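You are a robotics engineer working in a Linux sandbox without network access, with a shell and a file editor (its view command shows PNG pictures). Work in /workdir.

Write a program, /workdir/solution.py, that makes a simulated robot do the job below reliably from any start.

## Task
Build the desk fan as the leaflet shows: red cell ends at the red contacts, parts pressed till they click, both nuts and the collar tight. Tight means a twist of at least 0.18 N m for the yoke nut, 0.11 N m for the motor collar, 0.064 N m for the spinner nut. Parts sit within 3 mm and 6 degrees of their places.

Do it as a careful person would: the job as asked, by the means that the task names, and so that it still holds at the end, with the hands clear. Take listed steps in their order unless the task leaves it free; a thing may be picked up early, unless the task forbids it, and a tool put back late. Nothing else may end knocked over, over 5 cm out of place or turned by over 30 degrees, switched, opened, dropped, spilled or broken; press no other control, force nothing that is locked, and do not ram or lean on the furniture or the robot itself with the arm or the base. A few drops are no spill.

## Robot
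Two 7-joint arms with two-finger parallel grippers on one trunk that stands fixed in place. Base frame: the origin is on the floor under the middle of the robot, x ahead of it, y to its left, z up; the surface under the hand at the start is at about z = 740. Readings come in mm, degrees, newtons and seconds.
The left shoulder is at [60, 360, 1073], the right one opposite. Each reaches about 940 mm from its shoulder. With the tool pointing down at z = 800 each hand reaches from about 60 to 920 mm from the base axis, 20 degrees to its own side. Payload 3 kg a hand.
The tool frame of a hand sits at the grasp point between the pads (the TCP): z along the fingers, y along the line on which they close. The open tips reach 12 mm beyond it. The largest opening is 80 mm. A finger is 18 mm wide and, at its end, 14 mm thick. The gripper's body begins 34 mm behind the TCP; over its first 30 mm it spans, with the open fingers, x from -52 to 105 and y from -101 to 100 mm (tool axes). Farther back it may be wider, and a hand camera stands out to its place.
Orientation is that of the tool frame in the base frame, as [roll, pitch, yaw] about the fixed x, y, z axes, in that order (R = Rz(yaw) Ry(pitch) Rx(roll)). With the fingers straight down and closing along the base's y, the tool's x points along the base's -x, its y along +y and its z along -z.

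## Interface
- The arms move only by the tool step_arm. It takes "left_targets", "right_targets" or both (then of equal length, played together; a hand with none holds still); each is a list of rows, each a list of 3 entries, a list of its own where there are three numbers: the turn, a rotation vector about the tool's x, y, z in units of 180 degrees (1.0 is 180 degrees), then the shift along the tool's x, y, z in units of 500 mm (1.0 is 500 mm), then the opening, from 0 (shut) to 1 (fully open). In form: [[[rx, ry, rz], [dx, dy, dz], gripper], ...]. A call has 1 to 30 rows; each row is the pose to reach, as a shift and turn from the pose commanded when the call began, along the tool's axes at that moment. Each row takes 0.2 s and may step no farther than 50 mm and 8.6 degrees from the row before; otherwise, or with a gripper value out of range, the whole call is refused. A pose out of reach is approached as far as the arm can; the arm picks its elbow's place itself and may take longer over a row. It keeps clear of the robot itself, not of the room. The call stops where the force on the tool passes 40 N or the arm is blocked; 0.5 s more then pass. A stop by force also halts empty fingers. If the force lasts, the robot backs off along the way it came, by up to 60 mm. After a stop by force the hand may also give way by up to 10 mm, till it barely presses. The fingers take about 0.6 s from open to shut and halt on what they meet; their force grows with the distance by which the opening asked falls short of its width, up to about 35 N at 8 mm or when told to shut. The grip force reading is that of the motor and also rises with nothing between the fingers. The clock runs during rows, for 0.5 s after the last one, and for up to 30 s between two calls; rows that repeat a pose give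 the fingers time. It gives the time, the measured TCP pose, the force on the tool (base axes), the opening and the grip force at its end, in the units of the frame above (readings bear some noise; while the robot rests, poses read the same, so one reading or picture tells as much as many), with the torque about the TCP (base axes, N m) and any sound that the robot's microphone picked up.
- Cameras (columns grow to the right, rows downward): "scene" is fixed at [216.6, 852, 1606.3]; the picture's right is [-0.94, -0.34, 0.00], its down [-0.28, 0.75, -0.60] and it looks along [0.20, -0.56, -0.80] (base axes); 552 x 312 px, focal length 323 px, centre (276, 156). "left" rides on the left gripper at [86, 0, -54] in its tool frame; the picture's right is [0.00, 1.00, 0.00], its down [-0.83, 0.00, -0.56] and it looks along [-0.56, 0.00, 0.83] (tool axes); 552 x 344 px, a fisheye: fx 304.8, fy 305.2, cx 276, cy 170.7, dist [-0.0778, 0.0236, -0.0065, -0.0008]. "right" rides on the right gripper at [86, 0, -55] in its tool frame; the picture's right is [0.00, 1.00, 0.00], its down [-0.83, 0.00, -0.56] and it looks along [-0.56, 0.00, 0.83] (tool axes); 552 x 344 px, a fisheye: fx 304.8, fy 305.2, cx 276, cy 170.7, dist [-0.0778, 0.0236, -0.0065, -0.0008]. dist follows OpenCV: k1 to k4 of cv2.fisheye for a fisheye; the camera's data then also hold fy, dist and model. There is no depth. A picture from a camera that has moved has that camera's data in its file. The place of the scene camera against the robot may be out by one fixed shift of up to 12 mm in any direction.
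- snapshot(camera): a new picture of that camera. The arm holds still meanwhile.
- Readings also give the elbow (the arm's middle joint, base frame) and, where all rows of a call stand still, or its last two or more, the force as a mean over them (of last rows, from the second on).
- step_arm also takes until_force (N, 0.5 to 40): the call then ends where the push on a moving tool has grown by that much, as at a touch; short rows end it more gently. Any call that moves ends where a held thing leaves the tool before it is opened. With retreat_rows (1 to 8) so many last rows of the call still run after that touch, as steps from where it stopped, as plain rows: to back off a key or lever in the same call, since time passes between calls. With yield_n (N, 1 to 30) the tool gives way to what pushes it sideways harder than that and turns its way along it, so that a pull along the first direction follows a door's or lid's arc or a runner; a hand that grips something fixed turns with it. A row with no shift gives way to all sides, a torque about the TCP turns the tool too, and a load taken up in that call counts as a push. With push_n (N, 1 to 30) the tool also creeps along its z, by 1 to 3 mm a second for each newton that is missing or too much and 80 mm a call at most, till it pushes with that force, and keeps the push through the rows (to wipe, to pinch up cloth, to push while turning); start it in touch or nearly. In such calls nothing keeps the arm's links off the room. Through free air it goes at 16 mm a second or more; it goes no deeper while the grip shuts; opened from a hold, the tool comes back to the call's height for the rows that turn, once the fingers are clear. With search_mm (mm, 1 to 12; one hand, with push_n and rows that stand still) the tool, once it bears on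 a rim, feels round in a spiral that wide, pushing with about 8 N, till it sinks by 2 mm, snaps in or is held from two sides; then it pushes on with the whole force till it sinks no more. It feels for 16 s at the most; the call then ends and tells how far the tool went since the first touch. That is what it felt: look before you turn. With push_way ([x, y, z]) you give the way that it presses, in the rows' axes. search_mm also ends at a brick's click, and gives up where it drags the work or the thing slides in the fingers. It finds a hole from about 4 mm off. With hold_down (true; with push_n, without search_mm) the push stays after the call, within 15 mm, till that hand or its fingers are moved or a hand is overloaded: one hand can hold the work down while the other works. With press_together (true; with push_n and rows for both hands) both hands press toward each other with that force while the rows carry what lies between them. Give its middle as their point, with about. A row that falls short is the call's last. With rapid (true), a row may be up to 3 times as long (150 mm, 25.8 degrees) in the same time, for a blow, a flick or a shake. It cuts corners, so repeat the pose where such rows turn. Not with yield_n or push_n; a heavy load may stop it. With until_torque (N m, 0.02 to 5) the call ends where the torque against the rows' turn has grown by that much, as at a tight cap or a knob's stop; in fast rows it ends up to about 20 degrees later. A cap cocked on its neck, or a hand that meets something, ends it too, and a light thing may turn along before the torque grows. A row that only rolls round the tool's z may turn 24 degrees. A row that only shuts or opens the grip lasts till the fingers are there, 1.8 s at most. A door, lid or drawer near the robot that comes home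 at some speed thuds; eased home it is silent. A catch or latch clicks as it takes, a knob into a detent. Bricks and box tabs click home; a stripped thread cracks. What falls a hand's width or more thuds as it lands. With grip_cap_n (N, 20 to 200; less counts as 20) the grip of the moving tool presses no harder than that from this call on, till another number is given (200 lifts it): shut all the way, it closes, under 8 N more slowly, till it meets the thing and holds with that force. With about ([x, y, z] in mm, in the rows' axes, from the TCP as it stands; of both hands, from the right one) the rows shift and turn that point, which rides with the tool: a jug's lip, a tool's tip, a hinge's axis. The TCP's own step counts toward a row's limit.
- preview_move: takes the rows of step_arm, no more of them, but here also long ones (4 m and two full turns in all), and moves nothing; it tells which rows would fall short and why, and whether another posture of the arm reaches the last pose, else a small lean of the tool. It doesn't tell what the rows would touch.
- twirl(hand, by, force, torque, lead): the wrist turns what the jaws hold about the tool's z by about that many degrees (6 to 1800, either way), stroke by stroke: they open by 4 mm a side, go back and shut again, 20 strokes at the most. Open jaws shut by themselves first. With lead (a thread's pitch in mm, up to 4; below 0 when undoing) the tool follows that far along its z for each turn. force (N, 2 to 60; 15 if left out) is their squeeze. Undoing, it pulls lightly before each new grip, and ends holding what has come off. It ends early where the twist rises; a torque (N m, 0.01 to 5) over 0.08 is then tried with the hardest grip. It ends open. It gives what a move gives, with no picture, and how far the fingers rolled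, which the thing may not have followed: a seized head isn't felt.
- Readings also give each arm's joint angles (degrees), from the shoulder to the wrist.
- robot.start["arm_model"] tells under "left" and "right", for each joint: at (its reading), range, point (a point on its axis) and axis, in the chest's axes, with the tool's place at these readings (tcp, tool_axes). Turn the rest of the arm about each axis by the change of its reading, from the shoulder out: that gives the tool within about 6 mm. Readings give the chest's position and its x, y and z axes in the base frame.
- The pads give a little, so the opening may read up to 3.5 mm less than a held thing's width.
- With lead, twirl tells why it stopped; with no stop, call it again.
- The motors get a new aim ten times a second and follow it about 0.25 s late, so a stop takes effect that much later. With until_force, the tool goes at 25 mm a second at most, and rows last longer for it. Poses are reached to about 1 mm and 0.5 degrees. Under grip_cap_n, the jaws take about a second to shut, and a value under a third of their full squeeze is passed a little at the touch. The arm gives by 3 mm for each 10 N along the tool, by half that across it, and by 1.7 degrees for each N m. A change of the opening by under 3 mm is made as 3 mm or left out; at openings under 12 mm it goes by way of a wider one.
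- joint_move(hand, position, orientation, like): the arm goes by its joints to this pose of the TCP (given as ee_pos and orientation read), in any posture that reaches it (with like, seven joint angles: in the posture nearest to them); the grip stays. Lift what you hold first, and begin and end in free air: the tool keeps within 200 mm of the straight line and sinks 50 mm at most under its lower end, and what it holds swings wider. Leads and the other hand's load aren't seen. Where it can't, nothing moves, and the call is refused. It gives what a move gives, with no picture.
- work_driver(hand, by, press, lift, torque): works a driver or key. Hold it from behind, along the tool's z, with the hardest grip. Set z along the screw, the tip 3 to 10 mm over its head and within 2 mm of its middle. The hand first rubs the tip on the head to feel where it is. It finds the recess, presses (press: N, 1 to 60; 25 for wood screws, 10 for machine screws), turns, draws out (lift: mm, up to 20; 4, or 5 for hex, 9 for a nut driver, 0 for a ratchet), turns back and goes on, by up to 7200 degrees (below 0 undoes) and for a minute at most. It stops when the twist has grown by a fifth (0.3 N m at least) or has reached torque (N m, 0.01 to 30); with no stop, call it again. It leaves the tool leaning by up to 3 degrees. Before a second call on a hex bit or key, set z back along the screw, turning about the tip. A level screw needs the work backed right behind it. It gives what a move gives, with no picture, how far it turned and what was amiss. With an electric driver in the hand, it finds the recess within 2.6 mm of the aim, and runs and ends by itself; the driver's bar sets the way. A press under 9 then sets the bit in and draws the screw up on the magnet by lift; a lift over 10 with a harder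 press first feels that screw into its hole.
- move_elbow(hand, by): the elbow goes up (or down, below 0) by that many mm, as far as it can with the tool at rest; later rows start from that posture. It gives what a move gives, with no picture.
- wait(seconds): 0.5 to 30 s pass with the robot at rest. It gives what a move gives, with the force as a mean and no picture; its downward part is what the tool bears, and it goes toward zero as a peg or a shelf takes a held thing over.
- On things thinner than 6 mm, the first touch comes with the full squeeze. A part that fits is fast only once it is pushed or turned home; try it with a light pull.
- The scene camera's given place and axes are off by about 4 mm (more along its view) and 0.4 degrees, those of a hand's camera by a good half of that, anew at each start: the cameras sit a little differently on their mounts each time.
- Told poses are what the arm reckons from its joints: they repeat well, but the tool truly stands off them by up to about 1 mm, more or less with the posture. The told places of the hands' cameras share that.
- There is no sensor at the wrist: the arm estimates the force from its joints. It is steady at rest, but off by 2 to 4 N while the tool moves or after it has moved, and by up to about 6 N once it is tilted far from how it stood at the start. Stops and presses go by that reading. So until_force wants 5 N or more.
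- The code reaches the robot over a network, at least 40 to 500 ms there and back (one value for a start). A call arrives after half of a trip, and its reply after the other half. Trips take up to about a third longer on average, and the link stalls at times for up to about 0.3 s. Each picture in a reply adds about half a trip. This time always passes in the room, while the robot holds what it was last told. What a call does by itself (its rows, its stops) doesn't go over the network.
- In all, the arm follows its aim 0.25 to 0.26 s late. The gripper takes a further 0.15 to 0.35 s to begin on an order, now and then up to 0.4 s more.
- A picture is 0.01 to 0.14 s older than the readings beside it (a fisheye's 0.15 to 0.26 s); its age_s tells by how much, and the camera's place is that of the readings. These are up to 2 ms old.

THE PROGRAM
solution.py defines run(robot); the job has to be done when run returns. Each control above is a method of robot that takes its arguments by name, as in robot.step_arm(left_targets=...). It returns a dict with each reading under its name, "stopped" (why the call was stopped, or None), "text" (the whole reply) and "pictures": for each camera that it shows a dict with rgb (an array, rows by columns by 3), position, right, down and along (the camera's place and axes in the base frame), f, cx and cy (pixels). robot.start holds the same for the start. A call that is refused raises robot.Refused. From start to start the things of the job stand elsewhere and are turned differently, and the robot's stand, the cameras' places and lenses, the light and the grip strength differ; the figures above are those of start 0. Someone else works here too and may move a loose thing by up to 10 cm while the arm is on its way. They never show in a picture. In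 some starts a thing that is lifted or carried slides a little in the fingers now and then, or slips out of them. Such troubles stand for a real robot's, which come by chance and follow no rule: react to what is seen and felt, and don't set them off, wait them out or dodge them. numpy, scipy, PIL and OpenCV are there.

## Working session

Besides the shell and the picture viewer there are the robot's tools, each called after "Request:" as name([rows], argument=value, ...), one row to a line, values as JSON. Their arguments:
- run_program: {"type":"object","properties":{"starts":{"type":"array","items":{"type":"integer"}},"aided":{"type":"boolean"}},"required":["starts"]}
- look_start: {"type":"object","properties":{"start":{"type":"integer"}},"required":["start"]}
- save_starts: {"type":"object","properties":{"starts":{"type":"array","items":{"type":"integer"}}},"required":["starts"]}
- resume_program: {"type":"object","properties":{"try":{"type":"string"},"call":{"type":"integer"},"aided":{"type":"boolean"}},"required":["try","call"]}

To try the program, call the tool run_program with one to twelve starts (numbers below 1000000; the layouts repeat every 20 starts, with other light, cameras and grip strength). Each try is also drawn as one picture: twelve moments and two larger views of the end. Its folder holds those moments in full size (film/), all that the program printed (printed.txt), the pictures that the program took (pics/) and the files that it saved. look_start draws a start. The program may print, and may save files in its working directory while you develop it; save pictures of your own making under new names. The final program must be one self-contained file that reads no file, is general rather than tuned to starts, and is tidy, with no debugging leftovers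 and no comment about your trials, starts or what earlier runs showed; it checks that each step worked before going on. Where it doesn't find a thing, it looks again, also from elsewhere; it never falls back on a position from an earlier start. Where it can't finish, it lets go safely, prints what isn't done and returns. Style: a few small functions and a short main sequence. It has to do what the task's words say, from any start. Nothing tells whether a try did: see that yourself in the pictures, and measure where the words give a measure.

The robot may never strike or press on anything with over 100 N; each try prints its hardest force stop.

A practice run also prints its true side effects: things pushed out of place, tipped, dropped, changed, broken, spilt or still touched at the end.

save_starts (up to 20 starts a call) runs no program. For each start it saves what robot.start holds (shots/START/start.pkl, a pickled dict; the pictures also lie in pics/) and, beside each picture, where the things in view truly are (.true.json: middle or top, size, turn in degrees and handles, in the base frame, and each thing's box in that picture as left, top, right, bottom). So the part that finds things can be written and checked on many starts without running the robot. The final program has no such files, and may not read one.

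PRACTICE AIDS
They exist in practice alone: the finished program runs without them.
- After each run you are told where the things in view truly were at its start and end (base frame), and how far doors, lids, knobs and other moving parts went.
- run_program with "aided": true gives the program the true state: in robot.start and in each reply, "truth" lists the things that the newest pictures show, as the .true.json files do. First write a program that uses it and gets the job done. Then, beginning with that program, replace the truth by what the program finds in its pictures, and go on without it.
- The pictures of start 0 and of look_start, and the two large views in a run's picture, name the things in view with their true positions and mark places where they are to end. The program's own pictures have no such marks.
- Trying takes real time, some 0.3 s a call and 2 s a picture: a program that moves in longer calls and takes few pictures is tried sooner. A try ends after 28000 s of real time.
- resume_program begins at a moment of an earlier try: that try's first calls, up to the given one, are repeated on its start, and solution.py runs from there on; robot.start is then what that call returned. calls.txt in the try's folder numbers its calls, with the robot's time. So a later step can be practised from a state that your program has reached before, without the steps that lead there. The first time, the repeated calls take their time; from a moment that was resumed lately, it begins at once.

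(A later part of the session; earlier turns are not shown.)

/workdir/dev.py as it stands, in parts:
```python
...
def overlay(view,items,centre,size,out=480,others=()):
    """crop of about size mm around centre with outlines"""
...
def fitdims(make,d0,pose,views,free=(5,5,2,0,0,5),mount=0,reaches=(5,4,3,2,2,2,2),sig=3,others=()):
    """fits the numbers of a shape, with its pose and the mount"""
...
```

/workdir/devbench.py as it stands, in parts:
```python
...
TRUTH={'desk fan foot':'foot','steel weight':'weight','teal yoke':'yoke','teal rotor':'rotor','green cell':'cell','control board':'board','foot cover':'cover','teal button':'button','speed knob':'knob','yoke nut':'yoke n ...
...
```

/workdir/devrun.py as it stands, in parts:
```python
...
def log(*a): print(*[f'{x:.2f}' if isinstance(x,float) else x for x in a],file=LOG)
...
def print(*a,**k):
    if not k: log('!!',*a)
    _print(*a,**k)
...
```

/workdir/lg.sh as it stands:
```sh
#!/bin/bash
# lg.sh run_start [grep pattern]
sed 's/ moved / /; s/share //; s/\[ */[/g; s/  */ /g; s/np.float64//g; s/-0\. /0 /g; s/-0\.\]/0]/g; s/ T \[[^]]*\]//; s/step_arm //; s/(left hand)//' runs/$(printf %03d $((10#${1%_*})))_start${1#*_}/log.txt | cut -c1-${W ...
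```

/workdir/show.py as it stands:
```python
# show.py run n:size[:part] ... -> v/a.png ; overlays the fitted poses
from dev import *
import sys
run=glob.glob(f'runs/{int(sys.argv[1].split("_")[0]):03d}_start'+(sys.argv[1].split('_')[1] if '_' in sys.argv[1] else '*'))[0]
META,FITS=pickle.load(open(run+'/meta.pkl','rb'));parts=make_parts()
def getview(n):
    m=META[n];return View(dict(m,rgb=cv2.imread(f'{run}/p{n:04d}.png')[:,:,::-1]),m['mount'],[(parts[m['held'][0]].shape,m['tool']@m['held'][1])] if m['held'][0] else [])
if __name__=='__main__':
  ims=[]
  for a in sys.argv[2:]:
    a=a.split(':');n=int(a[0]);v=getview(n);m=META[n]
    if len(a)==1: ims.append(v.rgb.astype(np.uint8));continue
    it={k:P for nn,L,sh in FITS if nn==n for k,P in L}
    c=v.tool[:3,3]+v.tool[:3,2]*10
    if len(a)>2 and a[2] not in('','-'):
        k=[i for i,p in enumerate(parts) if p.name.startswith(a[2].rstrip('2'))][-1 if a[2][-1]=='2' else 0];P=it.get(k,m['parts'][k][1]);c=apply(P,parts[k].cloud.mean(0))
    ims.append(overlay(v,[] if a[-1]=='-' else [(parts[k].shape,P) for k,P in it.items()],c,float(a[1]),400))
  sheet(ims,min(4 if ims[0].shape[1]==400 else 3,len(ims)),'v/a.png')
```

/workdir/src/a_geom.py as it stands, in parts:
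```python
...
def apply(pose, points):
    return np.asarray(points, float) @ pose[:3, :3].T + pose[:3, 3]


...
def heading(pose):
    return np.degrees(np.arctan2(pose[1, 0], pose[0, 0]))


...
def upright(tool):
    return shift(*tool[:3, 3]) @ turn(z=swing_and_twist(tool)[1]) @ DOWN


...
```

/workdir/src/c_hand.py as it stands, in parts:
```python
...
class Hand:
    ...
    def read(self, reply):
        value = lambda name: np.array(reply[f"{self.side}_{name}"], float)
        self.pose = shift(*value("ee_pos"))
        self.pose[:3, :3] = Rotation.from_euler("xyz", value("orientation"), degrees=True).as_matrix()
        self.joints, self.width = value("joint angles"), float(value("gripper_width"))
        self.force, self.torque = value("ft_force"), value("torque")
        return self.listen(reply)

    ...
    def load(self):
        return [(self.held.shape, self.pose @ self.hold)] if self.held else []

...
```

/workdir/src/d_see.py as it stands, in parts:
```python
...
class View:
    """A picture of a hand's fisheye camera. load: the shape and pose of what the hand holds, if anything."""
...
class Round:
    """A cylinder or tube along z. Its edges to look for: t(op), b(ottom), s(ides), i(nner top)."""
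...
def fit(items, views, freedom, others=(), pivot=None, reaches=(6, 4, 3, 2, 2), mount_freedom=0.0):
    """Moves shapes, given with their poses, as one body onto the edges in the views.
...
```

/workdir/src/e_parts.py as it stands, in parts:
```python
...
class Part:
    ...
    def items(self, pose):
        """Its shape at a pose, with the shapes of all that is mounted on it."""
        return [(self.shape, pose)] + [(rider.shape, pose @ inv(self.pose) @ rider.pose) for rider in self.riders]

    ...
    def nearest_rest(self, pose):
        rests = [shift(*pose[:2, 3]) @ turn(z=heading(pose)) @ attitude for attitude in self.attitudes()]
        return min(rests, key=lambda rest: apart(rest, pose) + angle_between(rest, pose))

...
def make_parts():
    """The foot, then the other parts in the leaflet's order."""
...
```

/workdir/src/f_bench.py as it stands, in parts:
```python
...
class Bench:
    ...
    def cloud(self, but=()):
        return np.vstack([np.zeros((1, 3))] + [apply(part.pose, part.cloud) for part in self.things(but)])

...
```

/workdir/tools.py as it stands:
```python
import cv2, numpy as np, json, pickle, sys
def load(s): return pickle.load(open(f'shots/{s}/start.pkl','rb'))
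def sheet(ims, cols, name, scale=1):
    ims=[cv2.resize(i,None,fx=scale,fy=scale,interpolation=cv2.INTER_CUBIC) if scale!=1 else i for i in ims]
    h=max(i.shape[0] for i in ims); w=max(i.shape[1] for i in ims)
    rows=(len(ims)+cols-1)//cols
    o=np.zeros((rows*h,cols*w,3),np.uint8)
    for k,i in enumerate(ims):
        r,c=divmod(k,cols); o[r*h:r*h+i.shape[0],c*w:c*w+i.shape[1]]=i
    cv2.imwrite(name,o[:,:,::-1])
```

View /workdir/v/a.png

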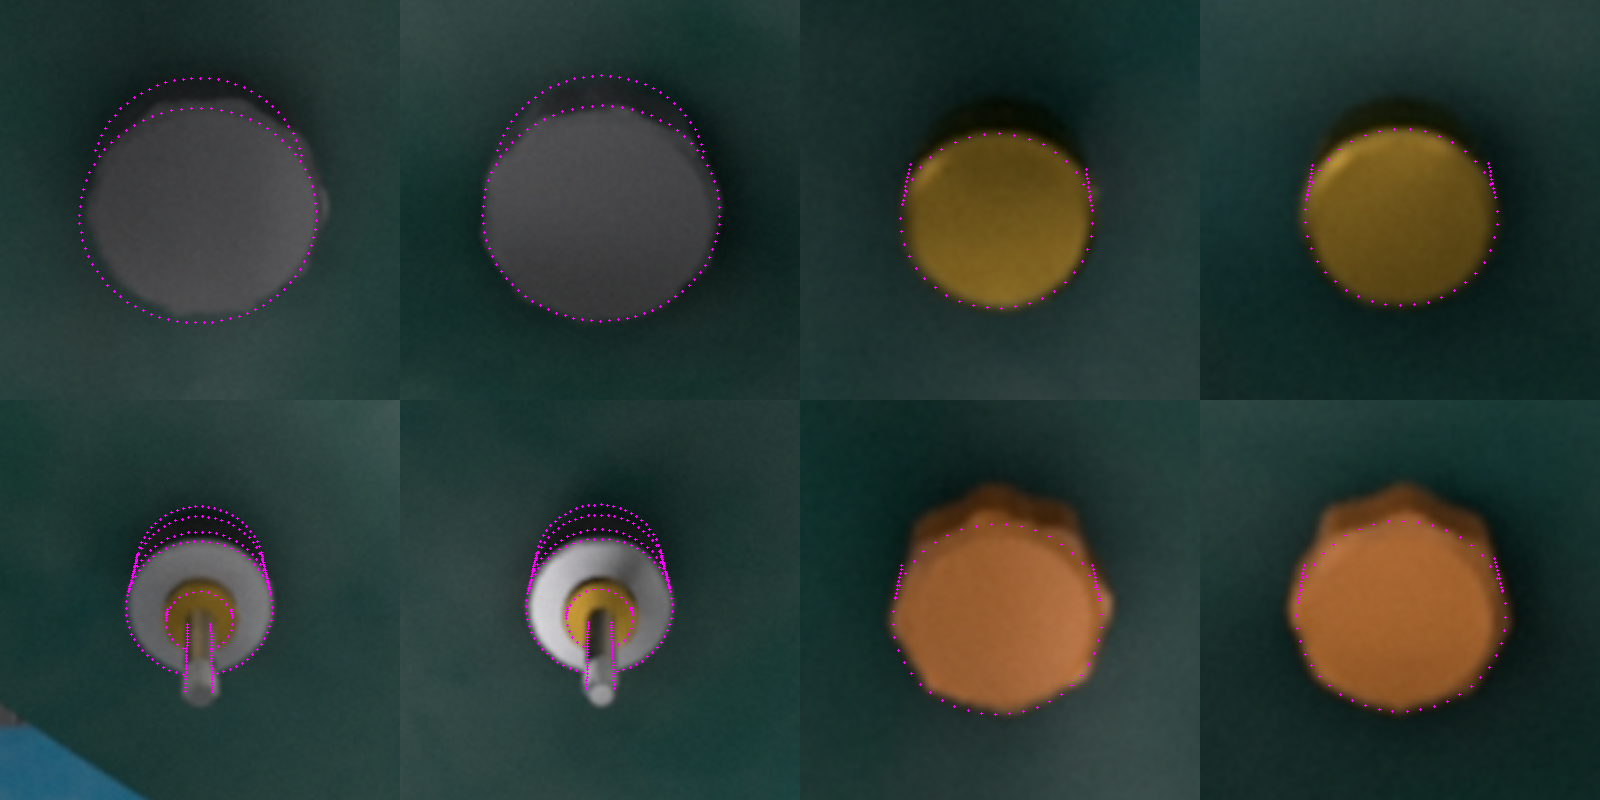

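```bash
cd /workdir; for s in 76 77 78 80 83 91; do echo "== $s"; ./lg.sh 39_$s 'gap motor|pressed motor|Setback: the motor|pick motor.*home' | sed 's/ gap motor//; s/ pressed motor/ P/' | awk '{printf "%s |", substr($0,1,42)} /Setback/{print ""} END{print ""}' | cut -c1-700; done
```

```text
== 76
 pick motor left tilt 0 0 stage 0 home | 17.54 [0.2 0.3] 0.07 [-2.9 3.6 8.8] 0 | 16.02 [0. 1.3] 0.37 [-3.5 4.7 7.9] 0 | 15.77 [-0.6 1. ] 0.09 [-3.4 3.3 7.3] 0 | 16.43 [-0.1 -1.3] 0.19 [-0.8 2.7 8.8] 0 | 16.53 [1. 0.1] 0.10 [-2.9 0.5 5.7] 0 | 16.21 [-0.3 -0.3] 0.58 [-2.8 2.6 9.1] 0 | 14.50 [-0.7 1.7] 0.22 [-2. 3.1 8.4] 0 | 16.10 [0.5 -1.8] 0.07 [-3.3 2.9 8.1] 0 | 16.02 [0.5 1. ] 0.22 [-7.1 1.2 9.4] 0 | 17.01 [-0.8 -1.2] 0.25 [-0.1 2.7 7.3] 0 | 15.39 [0.1 1.4] 0.44 [-1.6 3.7 9.7] 0 | 16.70 [1.3 -1.1] 0.06 [-3.8 4. 9.2] 0 |!! Setback: the motor does not go in |
 pick motor left tilt 0 0 stage 0 home | 2.80 [0.4 -0.4] 0.45 [-0.2 2. 3. ] 0 | P 0.90 [-2.8 4.1 15.5] 1 |
== 77
 pick motor left tilt 0 0 stage 0 home | 16.52 [-0.2 0.1] 0.35 [-4.3 -1.5 7.6] 0 | 17.53 [-1. 0.2] 0.19 [-1.7 0.2 8.3] 0 | 15.24 [-1.4 0.4] 0.34 [-1.1 -2.4 8.1] 0 | 16.56 [1.1 -0.1] 0.18 [1.5 -3.5 6.4] 0 | 16.56 [0.5 0.5] 0.17 [-1.1 -2.1 8. ] 0 | 16.70 [-0.3 -0.5] 0.27 [0.2 0.2 7.6] 0 | 14.55 [-2. 0.6] 0.19 [-3.9 -3.2 8. ] 0 | 16.64 [1.2 -0.4] 0.07 [0.4 -1.8 7.8] 0 | 15.82 [-1.3 0.9] 0.15 [-3.1 -3. 7. ] 0 | 15.52 [0.1 -1. ] 0.25 [-0.2 1.2 7.2] 0 | 15.27 [-1.5 0.2] 0.42 [-1.3 0.8 8.3] 0 | 16.77 [1.4 0.3] 0.13 [-1.4 -3.1 8.6] 0 |!! Setback: the motor does not go in |
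 pick motor left tilt 0 0 stage 0 home | 16.81 [-0.9 0.3] 0.07 [-4.1 -2.8 9.4] 0 | 16.89 [-0.1 -0.3] 0.08 [-4.4 -1.8 8.5] 0 | 16.02 [-1.2 -0.1] 0.08 [-0.5 -1.6 7. ] 0 | 16.54 [1.1 -0.7] 0.08 [-0.1 -3. 6.6] 0 | 16.79 [0.9 0.7] 0.09 [-2.4 -3.1 7.8] 0 | 15.88 [-0.1 -0.6] 0.30 [-1. -1.3 7.8] 0 | 13.87 [-2.4 0.6] 0.09 [-1.3 -0.5 7.3] 0 | 16.11 [1.7 -0.7] 0.18 [-0.8 -0.7 7.6] 0 | 14.57 [-1.5 0.5] 0.08 [-2.5 -3.3 7.9] 0 | 16.12 [0.2 -1. ] 0.18 [-1.4 3. 8.3] 0 | 15.19 [-1. -0.4] 0.11 [-1.2 3. 7.5] 0 | 15.94 [0.9 0.5] 0.14 [-3.1 -4.2 10.1] 0 |!! Setback: the motor does not go in |
 pick motor left tilt 0 0 stage 0 home | 15.72 [-0.4 0.2] 0.32 [-2. 0.1 7.1] 0 | 16.53 [-0.6 0.2] 0.25 [-1.9 -3.2 7.4] 0 | 2.50 [-0.4 0.8] 0.13 [-1.4 0.1 8.4] 0 | P 1.20 [-4.4 -4.7 22. ] 1 |
== 78
 pick motor left tilt 0 0 stage 0 home | 18.32 [0.2 -0.2] 0.28 [-3.2 1.5 8.2] 0 | 16.67 [-0.6 0.8] 0.47 [-4.5 2.6 6.5] 0 | 16.05 [-0.2 1.4] 0.23 [-5.1 2.7 8.8] 0 | 17.01 [0.2 -0.9] 0.24 [-4. 1.3 8.2] 0 | 17.05 [0.8 0. ] 0.27 [-3.4 0.6 8.7] 0 | 16.16 [-0.3 -0.4] 0.24 [-2.3 0.9 6.7] 0 | 14.27 [-0.8 2.4] 0.25 [-3.7 0.4 8.7] 0 | 15.63 [0.2 -1.3] 0.28 [-3.8 1.5 8.7] 0 | 18.50 [0.1 1.3] 0.34 [-3.2 1. 7.6] 0 | 18.92 [-0.6 -0.8] 0.16 [-1.3 1.9 8.3] 0 | 18.55 [-0.9 1.5] 0.20 [-1.1 1.4 8.2] 0 | 20.24 [0.9 -0.2] 0.17 [-2.7 0. 5.6] 0 |!! Setback: the motor does not go in |
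 pick motor left tilt 0 0 stage 0 home | 16.63 [0.2 1.1] 0.23 [-4.2 1.7 8.4] 0 | 16.07 [0 0.5] 0.30 [-3.9 1.3 8.7] 0 | 15.92 [-0.3 0.9] 0.36 [-3.3 0.3 9.4] 0 | 16.06 [0. -0.9] 0.35 [-4.5 0.2 9.2] 0 | 15.09 [0.8 -0.1] 0.50 [-3.9 -0.7 9.3] 0 | 14.87 [-0.6 -0.3] 0.48 [-3.3 0.4 9.2] 0 | 12.58 [-0.5 2.5] 0.09 [-3. 0.4 10.2] 0 | 14.96 [0.3 -1.7] 0.13 [-3.4 2.3 10.4] 0 | 13.17 [0.5 1.5] 0.30 [-4.1 0.9 9. ] 0 | 14.21 [0.5 -0.9] 0.10 [-1.8 2. 9.1] 0 | 12.78 [0.3 1.2] 0.06 [-1.2 2.2 9.4] 0 | 14.55 [1.6 -0.7] 0.45 [-3.6 1.9 9.6] 0 |!! Setback: the motor does not go in |
 pick motor left tilt 0 0 stage 0 home | 2.99 [0.1 0. ] 0.06 [-0.7 -0.3 -0.1] 0 | P 1.09 [-9.2 4.9 23.3] 1 |
== 80
 pick motor left tilt 0 0 stage 0 home | 2.95 [0.3 0.2] 0.17 [-0.9 2.9 3.4] 0 | P 0.95 [-9.5 3.8 22.1] 1 |
== 83
 pick motor left tilt 0 0 stage 0 home | 16.92 [-0.3 0.8] 0.38 [-1.4 3.6 7.9] 0 | 16.87 [-0.4 0.5] 0.19 [-2.3 2. 7.9] 0 | 15.17 [-1.2 1.5] 0.25 [-4.2 5.5 7.1] 0 | 15.88 [0.9 -0.7] 0.45 [-1.5 2.6 7.2] 0 | 15.07 [0. 0.9] 0.26 [-2.6 5. 6.6] 0 | 14.70 [-0.7 0.1] 0.48 [-2.3 4.6 7.2] 0 | 13.68 [-1.6 1.9] 0.40 [-2.8 3.7 5.9] 0 | 15.67 [1.2 -1.6] 0.11 [-4.1 3.1 5.7] 0 | 14.59 [-0.6 0.9] 0.10 [-5.5 -0.3 7.8] 0 | 15.63 [-0.1 -0.9] 0.16 [-2.6 -1.2 8.4] 0 | 14.06 [-1.2 0.7] 0.11 [-3.5 3.7 8.1] 0 | 14.80 [0.9 -0.8] 0.17 [-3.8 2.7 8.6] 0 |!! Setback: the motor does not go in |
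 pick motor left tilt 0 0 stage 0 home | 3.26 [0. 0.1] 0.27 [0.3 1.8 1.3] 0 | P 1.76 [-6.2 8.2 22.7] 1 |
== 91
!! Setback: the motor slipped out of the f |
!! Setback: the motor slipped out of the f |
 pick motor left tilt 0 0 stage 0 home | 18.27 [-0.7 0.6] 0.13 [-1.2 2.9 7.6] 0 | 16.88 [-0.7 0.3] 0.31 [-1.1 1.3 8.1] 0 | 15.49 [-1.7 0.7] 0.56 [-2. 2.6 7. ] 0 | 15.79 [1. -0.6] 0.33 [-0.8 0.2 9.3] 0 | 15.14 [0.2 1. ] 0.29 [-2.3 1.4 7.5] 0 | 15.61 [0.4 0. ] 0.13 [-0.8 5.1 7.5] 0 | 14.60 [-1.5 1.5] 0.15 [0.8 4.3 8.2] 0 | 16.45 [1.8 -0.8] 0.07 [-1.9 0.9 9.3] 0 | 13.89 [-1.2 1.8] 0.25 [-2.6 0.6 7.7] 0 | 16.58 [0.8 -1.2] 0.19 [-0.2 1.2 7.6] 0 | 14.87 [-1.1 0.5] 0.39 [0. 4.9 10.8] 0 | 15.20 [1.2 0.2] 0.30 [-4. 0.1 9.7] 0 |!! Setback: the motor does not go in |
 pick motor left tilt 0 0 stage 0 home | 17.45 [-0.1 0.5] 0.26 [-3.4 2.5 7.9] 0 | 16.04 [-0.1 -0.1] 0.19 [-4.4 2.7 7.5] 0 | 14.67 [-1.1 1. ] 0.29 [-2. 0.1 8.3] 0 | 15.25 [0.3 -0.2] 0.44 [-2.6 1.3 7.4] 0 | 14.23 [-0.5 0.4] 0.19 [-3. -0.5 6.8] 0 | 14.73 [-0.5 0.1] 0.04 [-1.5 4.9 6.8] 0 | 13.42 [-1.4 1.2] 0.06 [-1.4 3.2 8.3] 0 | 15.12 [1.5 -0.8] 0.25 [-1.8 1. 8.3] 0 | 13.22 [-0.6 1.4] 0.36 [-1.5 -1.2 7.7] 0 | 14.71 [0.4 -0.8] 0.19 [-0.3 2.4 8.5] 0 | 13.95 [-0.5 0.5] 0.15 [0. 3.4 7.8] 0 | 14.47 [1.2 0.3] 0.11 [-1.3 0.1 7.7] 0 |!! Setback: the motor does not go in |
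 pick motor left tilt 0 0 stage 0 home | 16.00 [-0.4 0.6] 0.22 [-6.5 2.7 8.8] 0 | 16.85 [-0.6 0.3] 0.44 [-1.9 1.5 8.1] 0 | 2.50 [-0.6 0.2] 0.34 [1. -1.1 0.5] 0 | P 1.10 [-1.3 0.1 17.8] 1 |
```

```bash
cd /workdir; cat > mo.py <<'E'
import sys,re,glob,pickle
from dev import *
name=sys.argv[2];tn={v:k for k,v in TRUTH.items()} if 'TRUTH' in dir() else None
for run in sorted(glob.glob(f'runs/{int(sys.argv[1]):03d}_*')):
    META,FITS=pickle.load(open(run+'/meta.pkl','rb'));parts=make_parts();n=None;c=0
    for l in open(run+'/log.txt'):
        m=re.match(r'\s+fit regard (\d+)',l)
        if m: n=int(m[1])
        if l.startswith(' pick'): c=0
        m=re.match(r'\s+gap '+name+r' (\S+)',l)
        if m:
            c+=1
            if c<=2 or float(m[1])<5:
                T={t['name']:t for t in META[n]['truth']};a,b=T.get(sys.argv[3]),T.get(sys.argv[4])
                if a and b: print(run[-2:],n,c,'gap',m[1],'d',np.array(a['centre'])-b['centre'],'yaw',a['yaw'],b['yaw'],'rel',(a['yaw']-b['yaw'])%360,'tilt',a['tilt'],b['tilt'],'w',META[n]['width'],'hand',round(heading(META[n]['tool'])))
E
python3 mo.py 39 motor 'fan motor' 'fan drum'
```

```text
76 898 1 gap 17.54 d [-1. -1. 34.] yaw 48.0 -21.0 rel 69.0 tilt 0 0 w 30.4 hand 99
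76 911 2 gap 16.02 d [ 0.  1. 35.] yaw 46.0 -21.0 rel 67.0 tilt 4 0 w 30.5 hand 99
76 1088 1 gap 2.80 d [ 0.  0. 36.] yaw 59.0 -21.0 rel 80.0 tilt 0 0 w 30.4 hand 99
77 991 1 gap 16.52 d [ 1.  0. 35.] yaw 117.0 -47.0 rel 164.0 tilt 0 0 w 30.6 hand 163
77 1001 2 gap 17.53 d [ 1. -1. 33.] yaw 117.0 -47.0 rel 164.0 tilt 3 0 w 30.6 hand 163
77 1175 1 gap 16.81 d [ 1.  0. 36.] yaw 117.0 -47.0 rel 164.0 tilt 0 0 w 30.6 hand 163
77 1185 2 gap 16.89 d [ 0.  0. 34.] yaw 116.0 -47.0 rel 163.0 tilt 8 0 w 30.6 hand 163
77 1354 1 gap 15.72 d [ 1.  1. 36.] yaw 76.0 -47.0 rel 123.0 tilt 0 0 w 30.6 hand 163
77 1364 2 gap 16.53 d [ 0.  0. 35.] yaw 76.0 -47.0 rel 123.0 tilt 3 0 w 30.7 hand 163
77 1374 3 gap 2.50 d [ 0.  0. 35.] yaw 76.0 -47.0 rel 123.0 tilt 3 0 w 30.6 hand 163
78 1444 1 gap 18.32 d [ 0. -2. 34.] yaw -76.0 107.0 rel 177.0 tilt 0 0 w 30.7 hand 106
78 1455 2 gap 16.67 d [ 0.  0. 36.] yaw -78.0 107.0 rel 175.0 tilt 9 0 w 30.7 hand 106
78 1619 1 gap 16.63 d [ 0. -2. 36.] yaw -123.0 107.0 rel 130.0 tilt 0 0 w 30.4 hand 107
78 1631 2 gap 16.07 d [ 0.  1. 35.] yaw -126.0 107.0 rel 127.0 tilt 10 0 w 30.7 hand 107
78 1793 1 gap 2.99 d [-1.  0. 35.] yaw -87.0 107.0 rel 166.0 tilt 0 0 w 30.4 hand 106
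80 907 1 gap 2.95 d [ 1.  0. 34.] yaw -73.0 -56.0 rel 343.0 tilt 0 0 w 30.4 hand 124
83 1138 1 gap 16.92 d [ 1. -1. 37.] yaw -163.0 -78.0 rel 275.0 tilt 0 0 w 30.5 hand 132
83 1149 2 gap 16.87 d [ 0.  0. 34.] yaw -163.0 -78.0 rel 275.0 tilt 2 0 w 30.5 hand 131
83 1314 1 gap 3.26 d [ 0.  0. 34.] yaw 153.0 -78.0 rel 231.0 tilt 0 0 w 30.5 hand 87
91 1112 1 gap 18.27 d [ 1. -1. 35.] yaw 18.0 -150.0 rel 168.0 tilt 0 0 w 30.4 hand 150
91 1122 2 gap 16.88 d [ 0.  0. 35.] yaw 18.0 -150.0 rel 168.0 tilt 6 0 w 30.4 hand 150
91 1286 1 gap 17.45 d [ 1.  0. 35.] yaw 21.0 -150.0 rel 171.0 tilt 0 0 w 30.4 hand 150
91 1294 2 gap 16.04 d [ 0.  0. 35.] yaw 22.0 -150.0 rel 172.0 tilt 4 0 w 30.4 hand 150
91 1460 1 gap 16.00 d [ 1. -1. 35.] yaw 60.0 -150.0 rel 210.0 tilt 0 0 w 30.4 hand 150
91 1471 2 gap 16.85 d [ 0.  0. 35.] yaw 59.0 -150.0 rel 209.0 tilt 1 0 w 30.8 hand 150
91 1479 3 gap 2.50 d [ 0. -1. 35.] yaw 60.0 -150.0 rel 210.0 tilt 3 0 w 30.8 hand 151
```

```bash
cd /workdir; cat > mo2.py <<'E'
import sys,re,glob,pickle
from dev import *
np.set_printoptions(precision=1,suppress=True)
for run in sorted(glob.glob(f'runs/039_*')):
    META,FITS=pickle.load(open(run+'/meta.pkl','rb'));parts=make_parts();ns=[];c=0
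    def getview(n):
        m=META[n];return View(dict(m,rgb=cv2.imread(f'{run}/p{n:04d}.png')[:,:,::-1]),m['mount'],[(parts[m['held'][0]].shape,m['tool']@m['held'][1])] if m['held'][0] else [])
    for l in open(run+'/log.txt'):
        m=re.match(r'\s+fit regard (\d+)',l)
        if m: ns.append(int(m[1]))
        if l.startswith(' pick'): c=0
        m=re.match(r'\s+gap motor (\S+)',l)
        if m:
            c+=1
            if c==1:
                n=ns[-1];T={t['name']:t for t in META[n]['truth']};it={k:P for nn,L,sh in FITS if nn==n for k,P in L};V=[getview(k) for k in ns[-2:]]
                D=it[10];M=it[13];R=META[n]['tool'][:3,:3]
                sock=[Round(20.6, 0, 21.5, "ti", 16.65)];rim=[parts[10].shape[0]]
                f=lambda sh,vs:(lambda mo,s:(R.T@(mo@D-D)[:3,3])[:2].round(1).tolist()+[round(s,2)])(*fit([(sh,D)],vs,(2,2,0.01,0,0,0),[(rim,D)] if sh is sock else [],reaches=(5,3,2,2)))
                print(run[-2:],n,'gap',m[1],'drum err',(R.T@(apply(D,(0,0,34.5))-T['fan drum']['centre']))[:3],'motor err',(R.T@(apply(M,(0,0,32.5))-T['fan motor']['centre'])),'sock',f(sock,V[:1]),f(sock,V[1:]),'rim',f(rim,V[:1]),f(rim,V[1:]))
E
OMP_NUM_THREADS=1 python3 mo2.py;  OMP_NUM_THREADS=1 python3 show.py 39_78 1442:120:drum 1444:120:drum 1444:70:motor 1455:70:motor
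```

```text
76 898 gap 17.54 drum err [ 0.4 -0.3  0.9] motor err [ 1.5 -0.3 -0.8] sock [-0.1, 0.1, np.float64(0.69)] [0.6, 0.3, np.float64(0.63)] rim [-0.2, 0.1, np.float64(0.82)] [0.1, -0.1, np.float64(0.68)]
76 1088 gap 2.80 drum err [-0.2 -0.2  1. ] motor err [ 0.1 -0.  -0.1] sock [-0.3, -0.3, np.float64(0.82)] [0.5, -0.2, np.float64(0.61)] rim [-0.2, -0.1, np.float64(0.78)] [0.2, 0.3, np.float64(0.74)]
77 991 gap 16.52 drum err [-0.1 -0.8  0.6] motor err [ 0.9 -1.   0.2] sock [0.1, -0.2, np.float64(0.84)] [0.2, 0.9, np.float64(0.66)] rim [-0.0, 0.1, np.float64(0.81)] [-0.1, 0.0, np.float64(0.68)]
77 1175 gap 16.81 drum err [-0.4 -0.3  0.5] motor err [ 0.5 -0.1 -0.8] sock [-0.1, -0.0, np.float64(0.8)] [0.3, 0.2, np.float64(0.6)] rim [-0.3, -0.0, np.float64(0.81)] [0.1, 0.2, np.float64(0.61)]
77 1354 gap 15.72 drum err [-0.1 -0.5  0.6] motor err [ 0.6 -0.5  1.4] sock [-0.0, -0.2, np.float64(0.84)] [-0.3, -0.0, np.float64(0.49)] rim [-0.2, 0.1, np.float64(0.77)] [-0.0, 0.4, np.float64(0.62)]
78 1444 gap 18.32 drum err [-0.7  0.1  0.9] motor err [ 1.1 -0.5 -1.5] sock [0.2, -0.0, np.float64(0.59)] [0.5, 0.1, np.float64(0.66)] rim [0.0, 0.1, np.float64(0.84)] [-0.0, -0.2, np.float64(0.82)]
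78 1619 gap 16.63 drum err [-1.  -0.7  0.8] motor err [ 0.8 -0.8 -0.4] sock [0.3, -0.2, np.float64(0.68)] [0.6, 0.5, np.float64(0.64)] rim [0.0, -0.0, np.float64(0.83)] [-0.0, 0.0, np.float64(0.68)]
78 1793 gap 2.99 drum err [-0.4  0.   1. ] motor err [ 0.3  0.2 -0.3] sock [0.2, 0.2, np.float64(0.66)] [0.8, -0.0, np.float64(0.71)] rim [-0.1, 0.2, np.float64(0.85)] [0.0, -0.3, np.float64(0.61)]
80 907 gap 2.95 drum err [-0.1 -0.5  0.5] motor err [ 1.  -0.5 -0.3] sock [-0.1, -0.0, np.float64(0.89)] [0.5, 0.6, np.float64(0.77)] rim [-0.1, -0.1, np.float64(0.81)] [0.0, 0.0, np.float64(0.72)]
83 1138 gap 16.92 drum err [ 0.1 -0.2  0.7] motor err [ 0.9 -0.2  0.1] sock [0.4, -0.2, np.float64(0.88)] [0.5, 0.4, np.float64(0.7)] rim [0.2, 0.1, np.float64(0.82)] [-0.1, 0.1, np.float64(0.72)]
83 1314 gap 3.26 drum err [0.9 0.3 0.9] motor err [ 1.4  0.1 -0.6] sock [0.5, 0.1, np.float64(0.78)] [0.6, 0.2, np.float64(0.55)] rim [0.1, 0.0, np.float64(0.68)] [-0.2, -0.2, np.float64(0.63)]
91 1112 gap 18.27 drum err [-0.8 -0.2  0.6] motor err [ 0.8 -0.1 -1.6] sock [-0.1, -0.4, np.float64(0.8)] [0.6, -0.1, np.float64(0.59)] rim [-0.1, 0.0, np.float64(0.82)] [0.1, 0.1, np.float64(0.83)]
91 1286 gap 17.45 drum err [-1.1  0.4  0.8] motor err [-0.4  0.1 -1. ] sock [-0.3, -0.3, np.float64(0.77)] [0.6, -0.2, np.float64(0.6)] rim [-0.1, 0.0, np.float64(0.83)] [0.1, 0.0, np.float64(0.79)]
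91 1460 gap 16.00 drum err [-0.7 -0.4  0.6] motor err [ 0.6 -0.1  0.2] sock [0.4, -0.3, np.float64(0.68)] [0.5, 0.1, np.float64(0.72)] rim [0.1, -0.0, np.float64(0.84)] [-0.1, 0.1, np.float64(0.79)]
```

View /workdir/v/a.png

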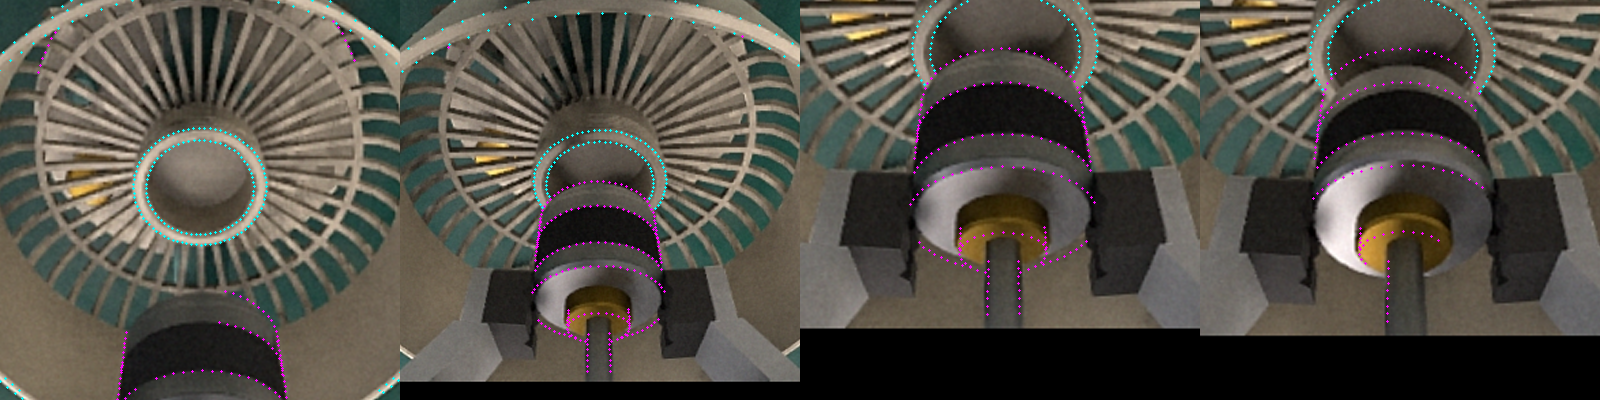

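```bash
cd /workdir; cat dev.py | head -70; ./lg.sh 39_78 'motor' | head -12 | cut -c1-140
```

```text
import os;os.environ["OMP_NUM_THREADS"]=os.environ["OPENBLAS_NUM_THREADS"]="1"
import pickle,glob,sys
src=''.join(open(f).read() for f in sorted(glob.glob('/workdir/src/[a-y]*_*.py')))
exec(src)
from tools import sheet,load
np.set_printoptions(precision=2,suppress=True,linewidth=200)
def overlay(view,items,centre,size,out=480,others=()):
    """crop of about size mm around centre with outlines"""
    c=view.project(np.array(centre,float));h=size/2*305/np.linalg.norm(view.eye-centre);s=out/(2*h)
    M=np.array([[s,0,out/2-s*c[0]],[0,s,out/2-s*c[1]]])
    im=cv2.warpAffine(view.rgb,M,(out,out),flags=cv2.INTER_CUBIC).clip(0,255).astype(np.uint8)
    for k,(shape,pose) in enumerate(items):
        P,_=visible_edges(shape,pose,view,[it for j,it in enumerate(items) if j!=k]+list(others))
        for u in (view.project(apply(pose,P))*s+M[:,2]):
            cv2.circle(im,(int(round(u[0])),int(round(u[1]))),1,[(255,0,255),(255,255,0),(0,255,255)][k%3],-1)
    return im
def ortho(view,pose,z,half,px=4,grid=10):
    g=np.arange(-half,half,1/px);X,Y=np.meshgrid(g,-g)
    m=view.project(apply(pose,np.dstack([X,Y,z+0*X]))).astype(np.float32)
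    im=cv2.remap(view.rgb,m,None,cv2.INTER_CUBIC).clip(0,255).astype(np.uint8)
    if grid:
      for a in np.arange(-(half//grid)*grid,half,grid):
        for b in np.arange(-(half//grid)*grid,half,grid):
            cv2.circle(im,(int((a+half)*px),int((b+half)*px)),2 if a==0 or b==0 else 1,(255,0,255),-1)
    return im
def fitdims(make,d0,pose,views,free=(5,5,2,0,0,5),mount=0,reaches=(5,4,3,2,2,2,2),sig=3,others=()):
    """fits the numbers of a shape, with its pose and the mount"""
    d=np.array(d0,float);n=len(d);spread=np.maximum(np.r_[free,np.broadcast_to(mount,6),np.broadcast_to(sig,n)],1e-3);tot=np.zeros(12+n)
    def allpts(d,eye):
        L=[l for s in make(*d) for l in s.outline(eye)];return L
    for reach in reaches:
        R,O,W=[],[],[]
        for v in views:
            eye=apply(inv(pose),v.eye);L=allpts(d,eye);P=np.vstack([l[0] for l in L]);T=np.vstack([l[1] for l in L])
            seen=v.sees(apply(pose,P))
            for s in make(*d): seen&=~s.hides(P,eye)
            for sh,pl in others:
                for s in sh: seen&=~s.hides(apply(inv(pl)@pose,P),apply(inv(pl),v.eye))
            D=[]
            for k in range(n):
                for e in (1e-4,-1e-4):
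                    Q=np.vstack([l[0] for l in allpts(d+e*np.eye(n)[k],eye)])
                    if Q.shape==P.shape: break
                D.append((((Q-P)/e)@pose[:3,:3].T)[seen] if Q.shape==P.shape else 0*P[seen])
            P=apply(pose,P[seen]);o,c,nm=find_edges(v,P,T[seen]@pose[:3,:3].T,reach)
            pull=np.stack([((v.project(P+e)-v.project(P-e))*nm).sum(1) for e in np.eye(3)/2],1);ax=v.pose[:3,:3]
            R.append(np.c_[pull,np.radians(np.cross(P-pose[:3,3],pull)),-pull@ax,-np.radians(np.cross(P-v.eye,pull))@ax,np.array([(pull*a).sum(1) for a in D]).T.reshape(len(P),n)]);O.append(o);W.append(c)
        per=[len(o) for o in O];R,O,W=np.vstack(R),np.concatenate(O),np.concatenate(W);st=np.zeros(12+n)
        for sc in (reach,reach/2,reach/4,reach/4):
            t=W/(1+((O-R@st)/sc)**2)**2;st=np.linalg.solve(R.T@(R*t[:,None])+np.diag(spread**-2.),R.T@(t*O)-tot/spread**2)
        tot+=st;d+=st[12:];pose=shift(*(pose[:3,3]+st[:3]))@turn(*st[3:6])@shift(*-pose[:3,3])@pose
        if np.any(mount):
            for v in views: v.pose=v.pose@shift(*st[6:9])@turn(*st[9:12])
    e=abs(O-R@st)
    print('dims',d,'pose',pose[:3,3],round(heading(pose),2),'med',round(np.median(e[W>.5]),3),'share',round(np.mean((e<1)*np.minimum(1,3*W)),2),'mount',tot[6:12] if np.any(mount) else '')
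    return d,pose
== state before motor call 1400 t 2635.30
 fit inspect 1403 motor 0.31 [0.6 -0.3 0 ] [0 0. 0.7] err [-1.3 0.7 0.4] tilt90
 fit inspect 1403 motor 0.48 [0.9 -0.2 -1.5] [0 0. -0.4] z+1.5 err [-0.2 0.4 -1.1] tilt90
 pick motor right tilt 45 -33 stage 1 [634. -106.]
 fit pick 1412 motor 0.50 [-0.3 -0.6 0 ] [0 0. 1.1] err [-1.1 0.1 0.4] tilt90
 fit pick 1412 motor 0.48 [0.2 -0.1 -0.8] [0. 0 0.2] z+0.8 err [-0.9 0. -0.4] tilt90
 fit pick 1417 motor 0.40 [0.6 0 0.2] [0 0 0.3] z+1.0 err [-1. -0.6 -0.6] tilt90
 fit inspect 1428 motor 0.46 [0.5 -0.6 0 ] [0 0. 2.5] err [-0.5 0.4 0.9]
 fit inspect 1428 motor 0.48 [-0.1 0 -0.8] [0 0. 0.] z+0.8 err [-0.6 0.4 0.1]
 pick motor left tilt 0 0 stage 0 home
 fit pick 1434 motor 0.39 [0.1 -0.1 0 ] [0 0 0] err [-0.5 0.3 0.9]
 fit pick 1434 motor 0.38 [-0.1 0.1 -0.5] [0 0 0.] z+0.5 err [-0.6 0.4 0.4]
```

```bash
cd /workdir; cat > dims.py <<'E'
import sys,re,glob,pickle,io,contextlib
from dev import *
parts=make_parts()
def sets(name,stage='0',runs=('039_*',)):
  for run in sorted(sum((glob.glob('runs/'+r) for r in runs),[])):
    META,FITS=pickle.load(open(run+'/meta.pkl','rb'))
    def getview(n):
        m=META[n];return View(dict(m,rgb=cv2.imread(f'{run}/p{n:04d}.png')[:,:,::-1]),m['mount'],[])
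    L=open(run+'/log.txt').read().splitlines()
    for i,l in enumerate(L):
        if re.match(rf' pick {name} left .* stage {stage}',l):
            a=[x for x in L[i-3:i] if 'fit inspect' in x];b=[x for x in L[i+1:i+5] if 'fit pick' in x]
            if not a or len(b)<3: continue
            n0,n1=int(a[-1].split()[2]),int(b[2].split()[2]);ns=[n for n in META if n0<=n<n1 and META[n]['side']=='left']
            k,P=[F[0] for nn,F,s in FITS if nn==ns[-1]][-1]
            yield run[-2:],[getview(n) for n in ns],parts[k].nearest_rest(P),getview(n1),META[n1]['truth']
def go(name,make,d0,free=(3,3,0.01,0,0,0),**kw):
    D=[]
    for s,V,P,_,T in sets(name,**kw):
        with contextlib.redirect_stdout(io.StringIO()) as f: d,Q=fitdims(make,d0,P,V,free,reaches=(4,3,2,2,2))
        D.append(np.r_[d,float(re.search(r'share (\S+)',f.getvalue())[1])])
    D=np.array(D);print(name,len(D),'median',np.median(D,0),'\n   spread',np.percentile(D,80,axis=0)-np.percentile(D,20,axis=0))
if __name__=='__main__':
    ims=[]
    for name,size in (('motor',75),('spinner nut',40),('knob',36),('yoke nut',60),('collar',72),('weight',56),('button',26),('badge',40)):
        s,V,P,v,T=list(sets(name,runs=('039_start80',)))[-1];p=[q for q in parts if q.name==name][0]
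        ims.append(overlay(V[-1],[],apply(P,p.cloud.mean(0)+[0,0,5*(name=='motor')]),size,400))
    sheet(ims,4,'v/a.png')
E
python3 dims.py
```

```text
(no output)
```

View /workdir/v/a.png

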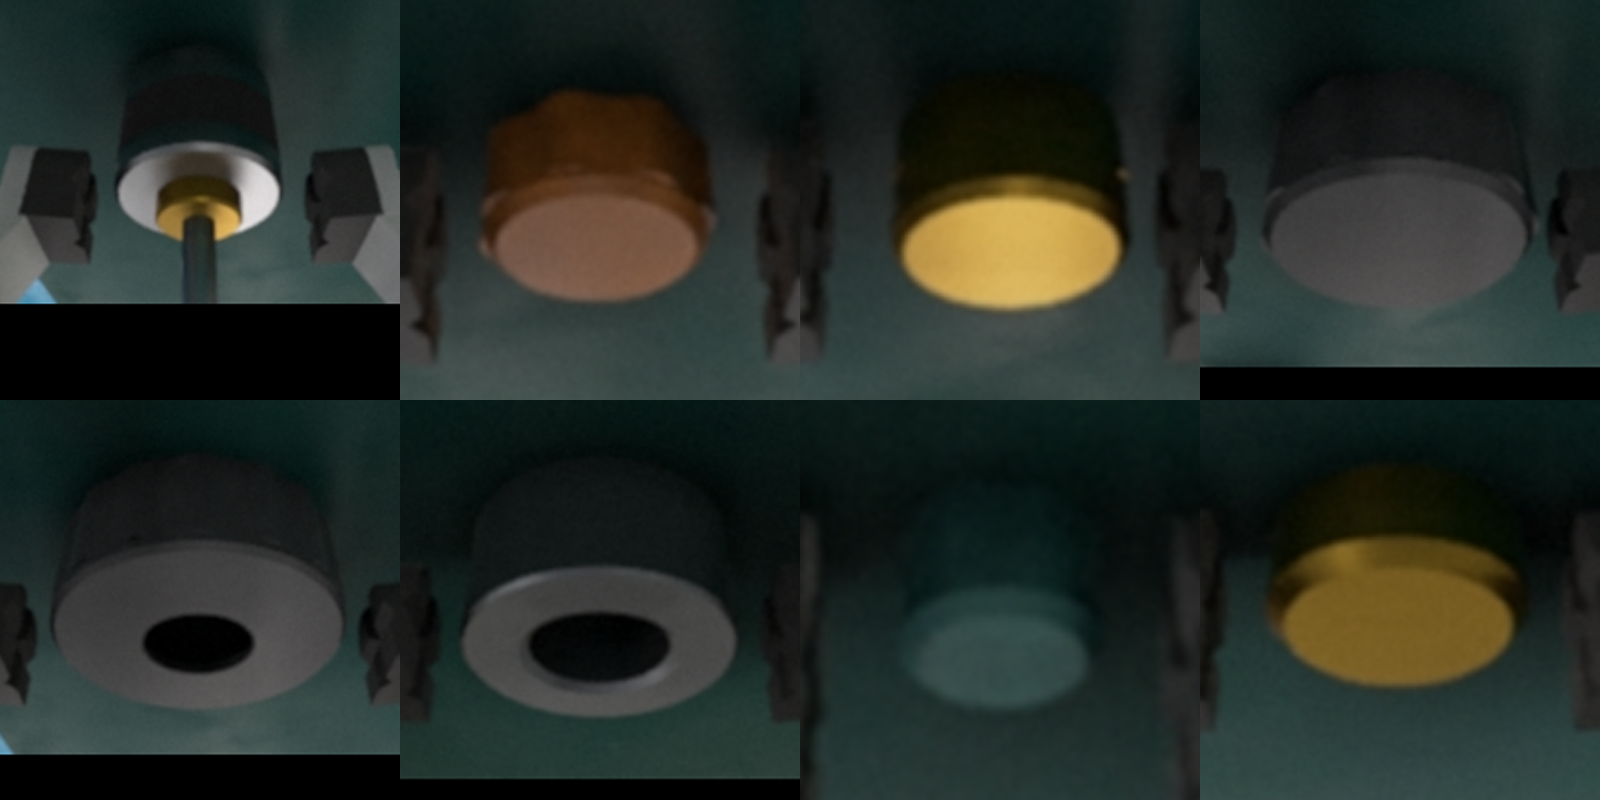

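```bash
cd /workdir; cat > dims2.py <<'E'
from dims import *
two=lambda e:(lambda r,z,r2,z2:[Round(r,0,z,e),Round(r2,z,z2,'t')])
J=[('knob',two('tbs'),(10.4,10.3,9.2,12.3)),('button',two('tbs'),(6.5,7,5.2,8.8)),('badge',two('tbs'),(12.7,8.5,10.7,11.8)),('spinner nut',two('tbs'),(11.3,9,9.2,11.8)),
('yoke nut',two('tbs'),(19.8,14.5,18,17.5)),
('collar',lambda r,z,r2,z2,b:[Round(r,0,z,'tbs',b),Round(r2,z,z2,'ti',b)],(25.1,19,24,20.5,9.2)),
('weight',lambda r,z,r2,z2,b:[Round(r,0,z,'tbs',b),Round(r2,z,z2,'i',b+1)],(18.4,19,17.5,19.8,9.5)),
('motor',lambda r,z,a,b,rb,zb,rs:[Round(r,0,z),Round(r+.01,a,b,'tb'),Round(rs,zb,65,'s'),Round(rb,z,zb,'tbs')],(16,27.2,9,21,7,32,2.5)),
('rotor',lambda r,z,b:[Round(r,0,z,'ti',b)],(16.65,24,3.1))]
for j in J[int(sys.argv[1])::2]: go(*j)
E
python3 dims2.py 0 & python3 dims2.py 1; wait
```

```text
knob 12 median [10.38 10.21  9.4  12.06  0.73] 
   spread [0.04 0.39 0.12 0.51 0.06]
badge 4 median [12.9   8.18 11.06 10.82  0.83] 
   spread [0.02 0.49 0.05 0.52 0.04]
yoke nut 13 median [20.01 14.73 18.33 17.18  0.68] 
   spread [0.33 0.77 0.05 0.5  0.07]
weight 12 median [18.53 18.09 17.5  19.21  9.47  0.74] 
   spread [0.1  0.6  0.   0.34 0.1  0.09]
rotor 6 median [16.14 22.33  3.19  0.78] 
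   spread [0.06 0.38 0.1  0.05]
button 13 median [6.5  7.35 5.55 8.66 0.74] 
   spread [0.07 0.57 1.06 1.48 0.12]
spinner nut 7 median [11.5   9.23  9.92 10.96  0.7 ] 
   spread [0.13 0.57 0.13 0.4  0.07]
collar 8 median [25.46 18.91 24.66 19.8   9.32  0.74] 
   spread [0.16 0.34 0.27 0.44 0.07 0.1 ]
motor 15 median [15.87 25.5   7.48 24.66  7.91 31.33  2.95  0.76] 
   spread [0.07 0.36 8.77 4.78 0.04 0.22 0.11 0.05]
```

```bash
cd /workdir; cat > bias.py <<'E'
# attempts per part, and the error of the held part's estimate against the foot's, in the tool frame
import sys,re,glob,pickle,collections
from dev import *
A=collections.defaultdict(list);B=collections.defaultdict(list)
for run in sorted(glob.glob(f'runs/{int(sys.argv[1]):03d}_*')):
    META,FITS=pickle.load(open(run+'/meta.pkl','rb'));c=0;last=None
    for l in list(open(run+'/log.txt'))+[' pick']:
        e=re.search(r'err \[(.*?)\]',l)
        m=re.match(r'\s+fit regard (\d+)',l)
        if m and e: n=int(m[1]);er=np.array(e[1].split(),float)
        if 'fit line_up' in l and e: d=(er,np.array(e[1].split(),float),n)
        if l.startswith(' pick') and c: A[last].append(c);c=0
        m=re.match(r'\s+gap (.*?) -?\d',l)
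        if m:
            c+=1;last=m[1]
            if c==1 and d[2] in META: R=upright(META[d[2]]['tool'])[:3,:3];B[last].append(np.r_[R.T@(d[0]-d[1]*[1,1,0]),R.T@d[1]])
for k in A: print(f'{k:12s}',''.join('%x'%a for a in A[k]).ljust(26),'part-foot',np.median(B[k],0)[:3].round(1),'sd',np.std(B[k],0)[:2].round(1),'foot',np.median(B[k],0)[3:5].round(1))
E
python3 bias.py 39
```

```text
board        111111111111               part-foot [ 0.1 -0.   0.3] sd [0.8 0.3] foot [0.2 0.2]
cell         111111111111111111111111   part-foot [ 0.3 -0.1  0.4] sd [0.7 0.5] foot [0.1 0. ]
weight       511111111111               part-foot [1.2 0.  0.5] sd [0.6 0.4] foot [-0.2  0. ]
cover        111111111111               part-foot [-0.1  0.1  0.5] sd [0.3 0.4] foot [ 0. -0.]
button       2111111111c22              part-foot [ 0.3 -0.   0.7] sd [0.5 0.3] foot [-0.1 -0.2]
knob         211261363b21               part-foot [0.9 0.1 0.7] sd [0.6 0.9] foot [-0.1  0.1]
yoke         4c812bc12121111            part-foot [-0.4 -0.2  1.4] sd [0.5 0.4] foot [-0.   0.1]
yoke nut     111111113111               part-foot [0.5 0.2 1. ] sd [1.  0.8] foot [-0.  -0.2]
drum         1111111                    part-foot [ 0.  -0.2  1. ] sd [0.7 0.5] foot [-0.3  0.2]
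cap          11111111111111             part-foot [ 0.6 -0.2  1. ] sd [0.8 0.5] foot [-0.2 -0.1]
motor        c1cc3cc11c1cc3             part-foot [ 1.1  0.1 -0.4] sd [0.7 0.4] foot [-0.3 -0.4]
collar       121111                     part-foot [0.8 0.  1. ] sd [1.3 0.4] foot [-0.4 -0. ]
rotor        111111                     part-foot [ 3.2 -1.6  0.5] sd [1.9 1.4] foot [-0.1 -0.2]
spinner nut  212121                     part-foot [ 2.9 -0.1 -1.3] sd [0.9 0.8] foot [ 0.  -0.2]
guard        1111                       part-foot [2.7 0.2 0.6] sd [0.2 0.2] foot [-0.1 -0.3]
badge        1111                       part-foot [2.5 0.  0.6] sd [0.2 0.5] foot [-0.1 -0.3]
```

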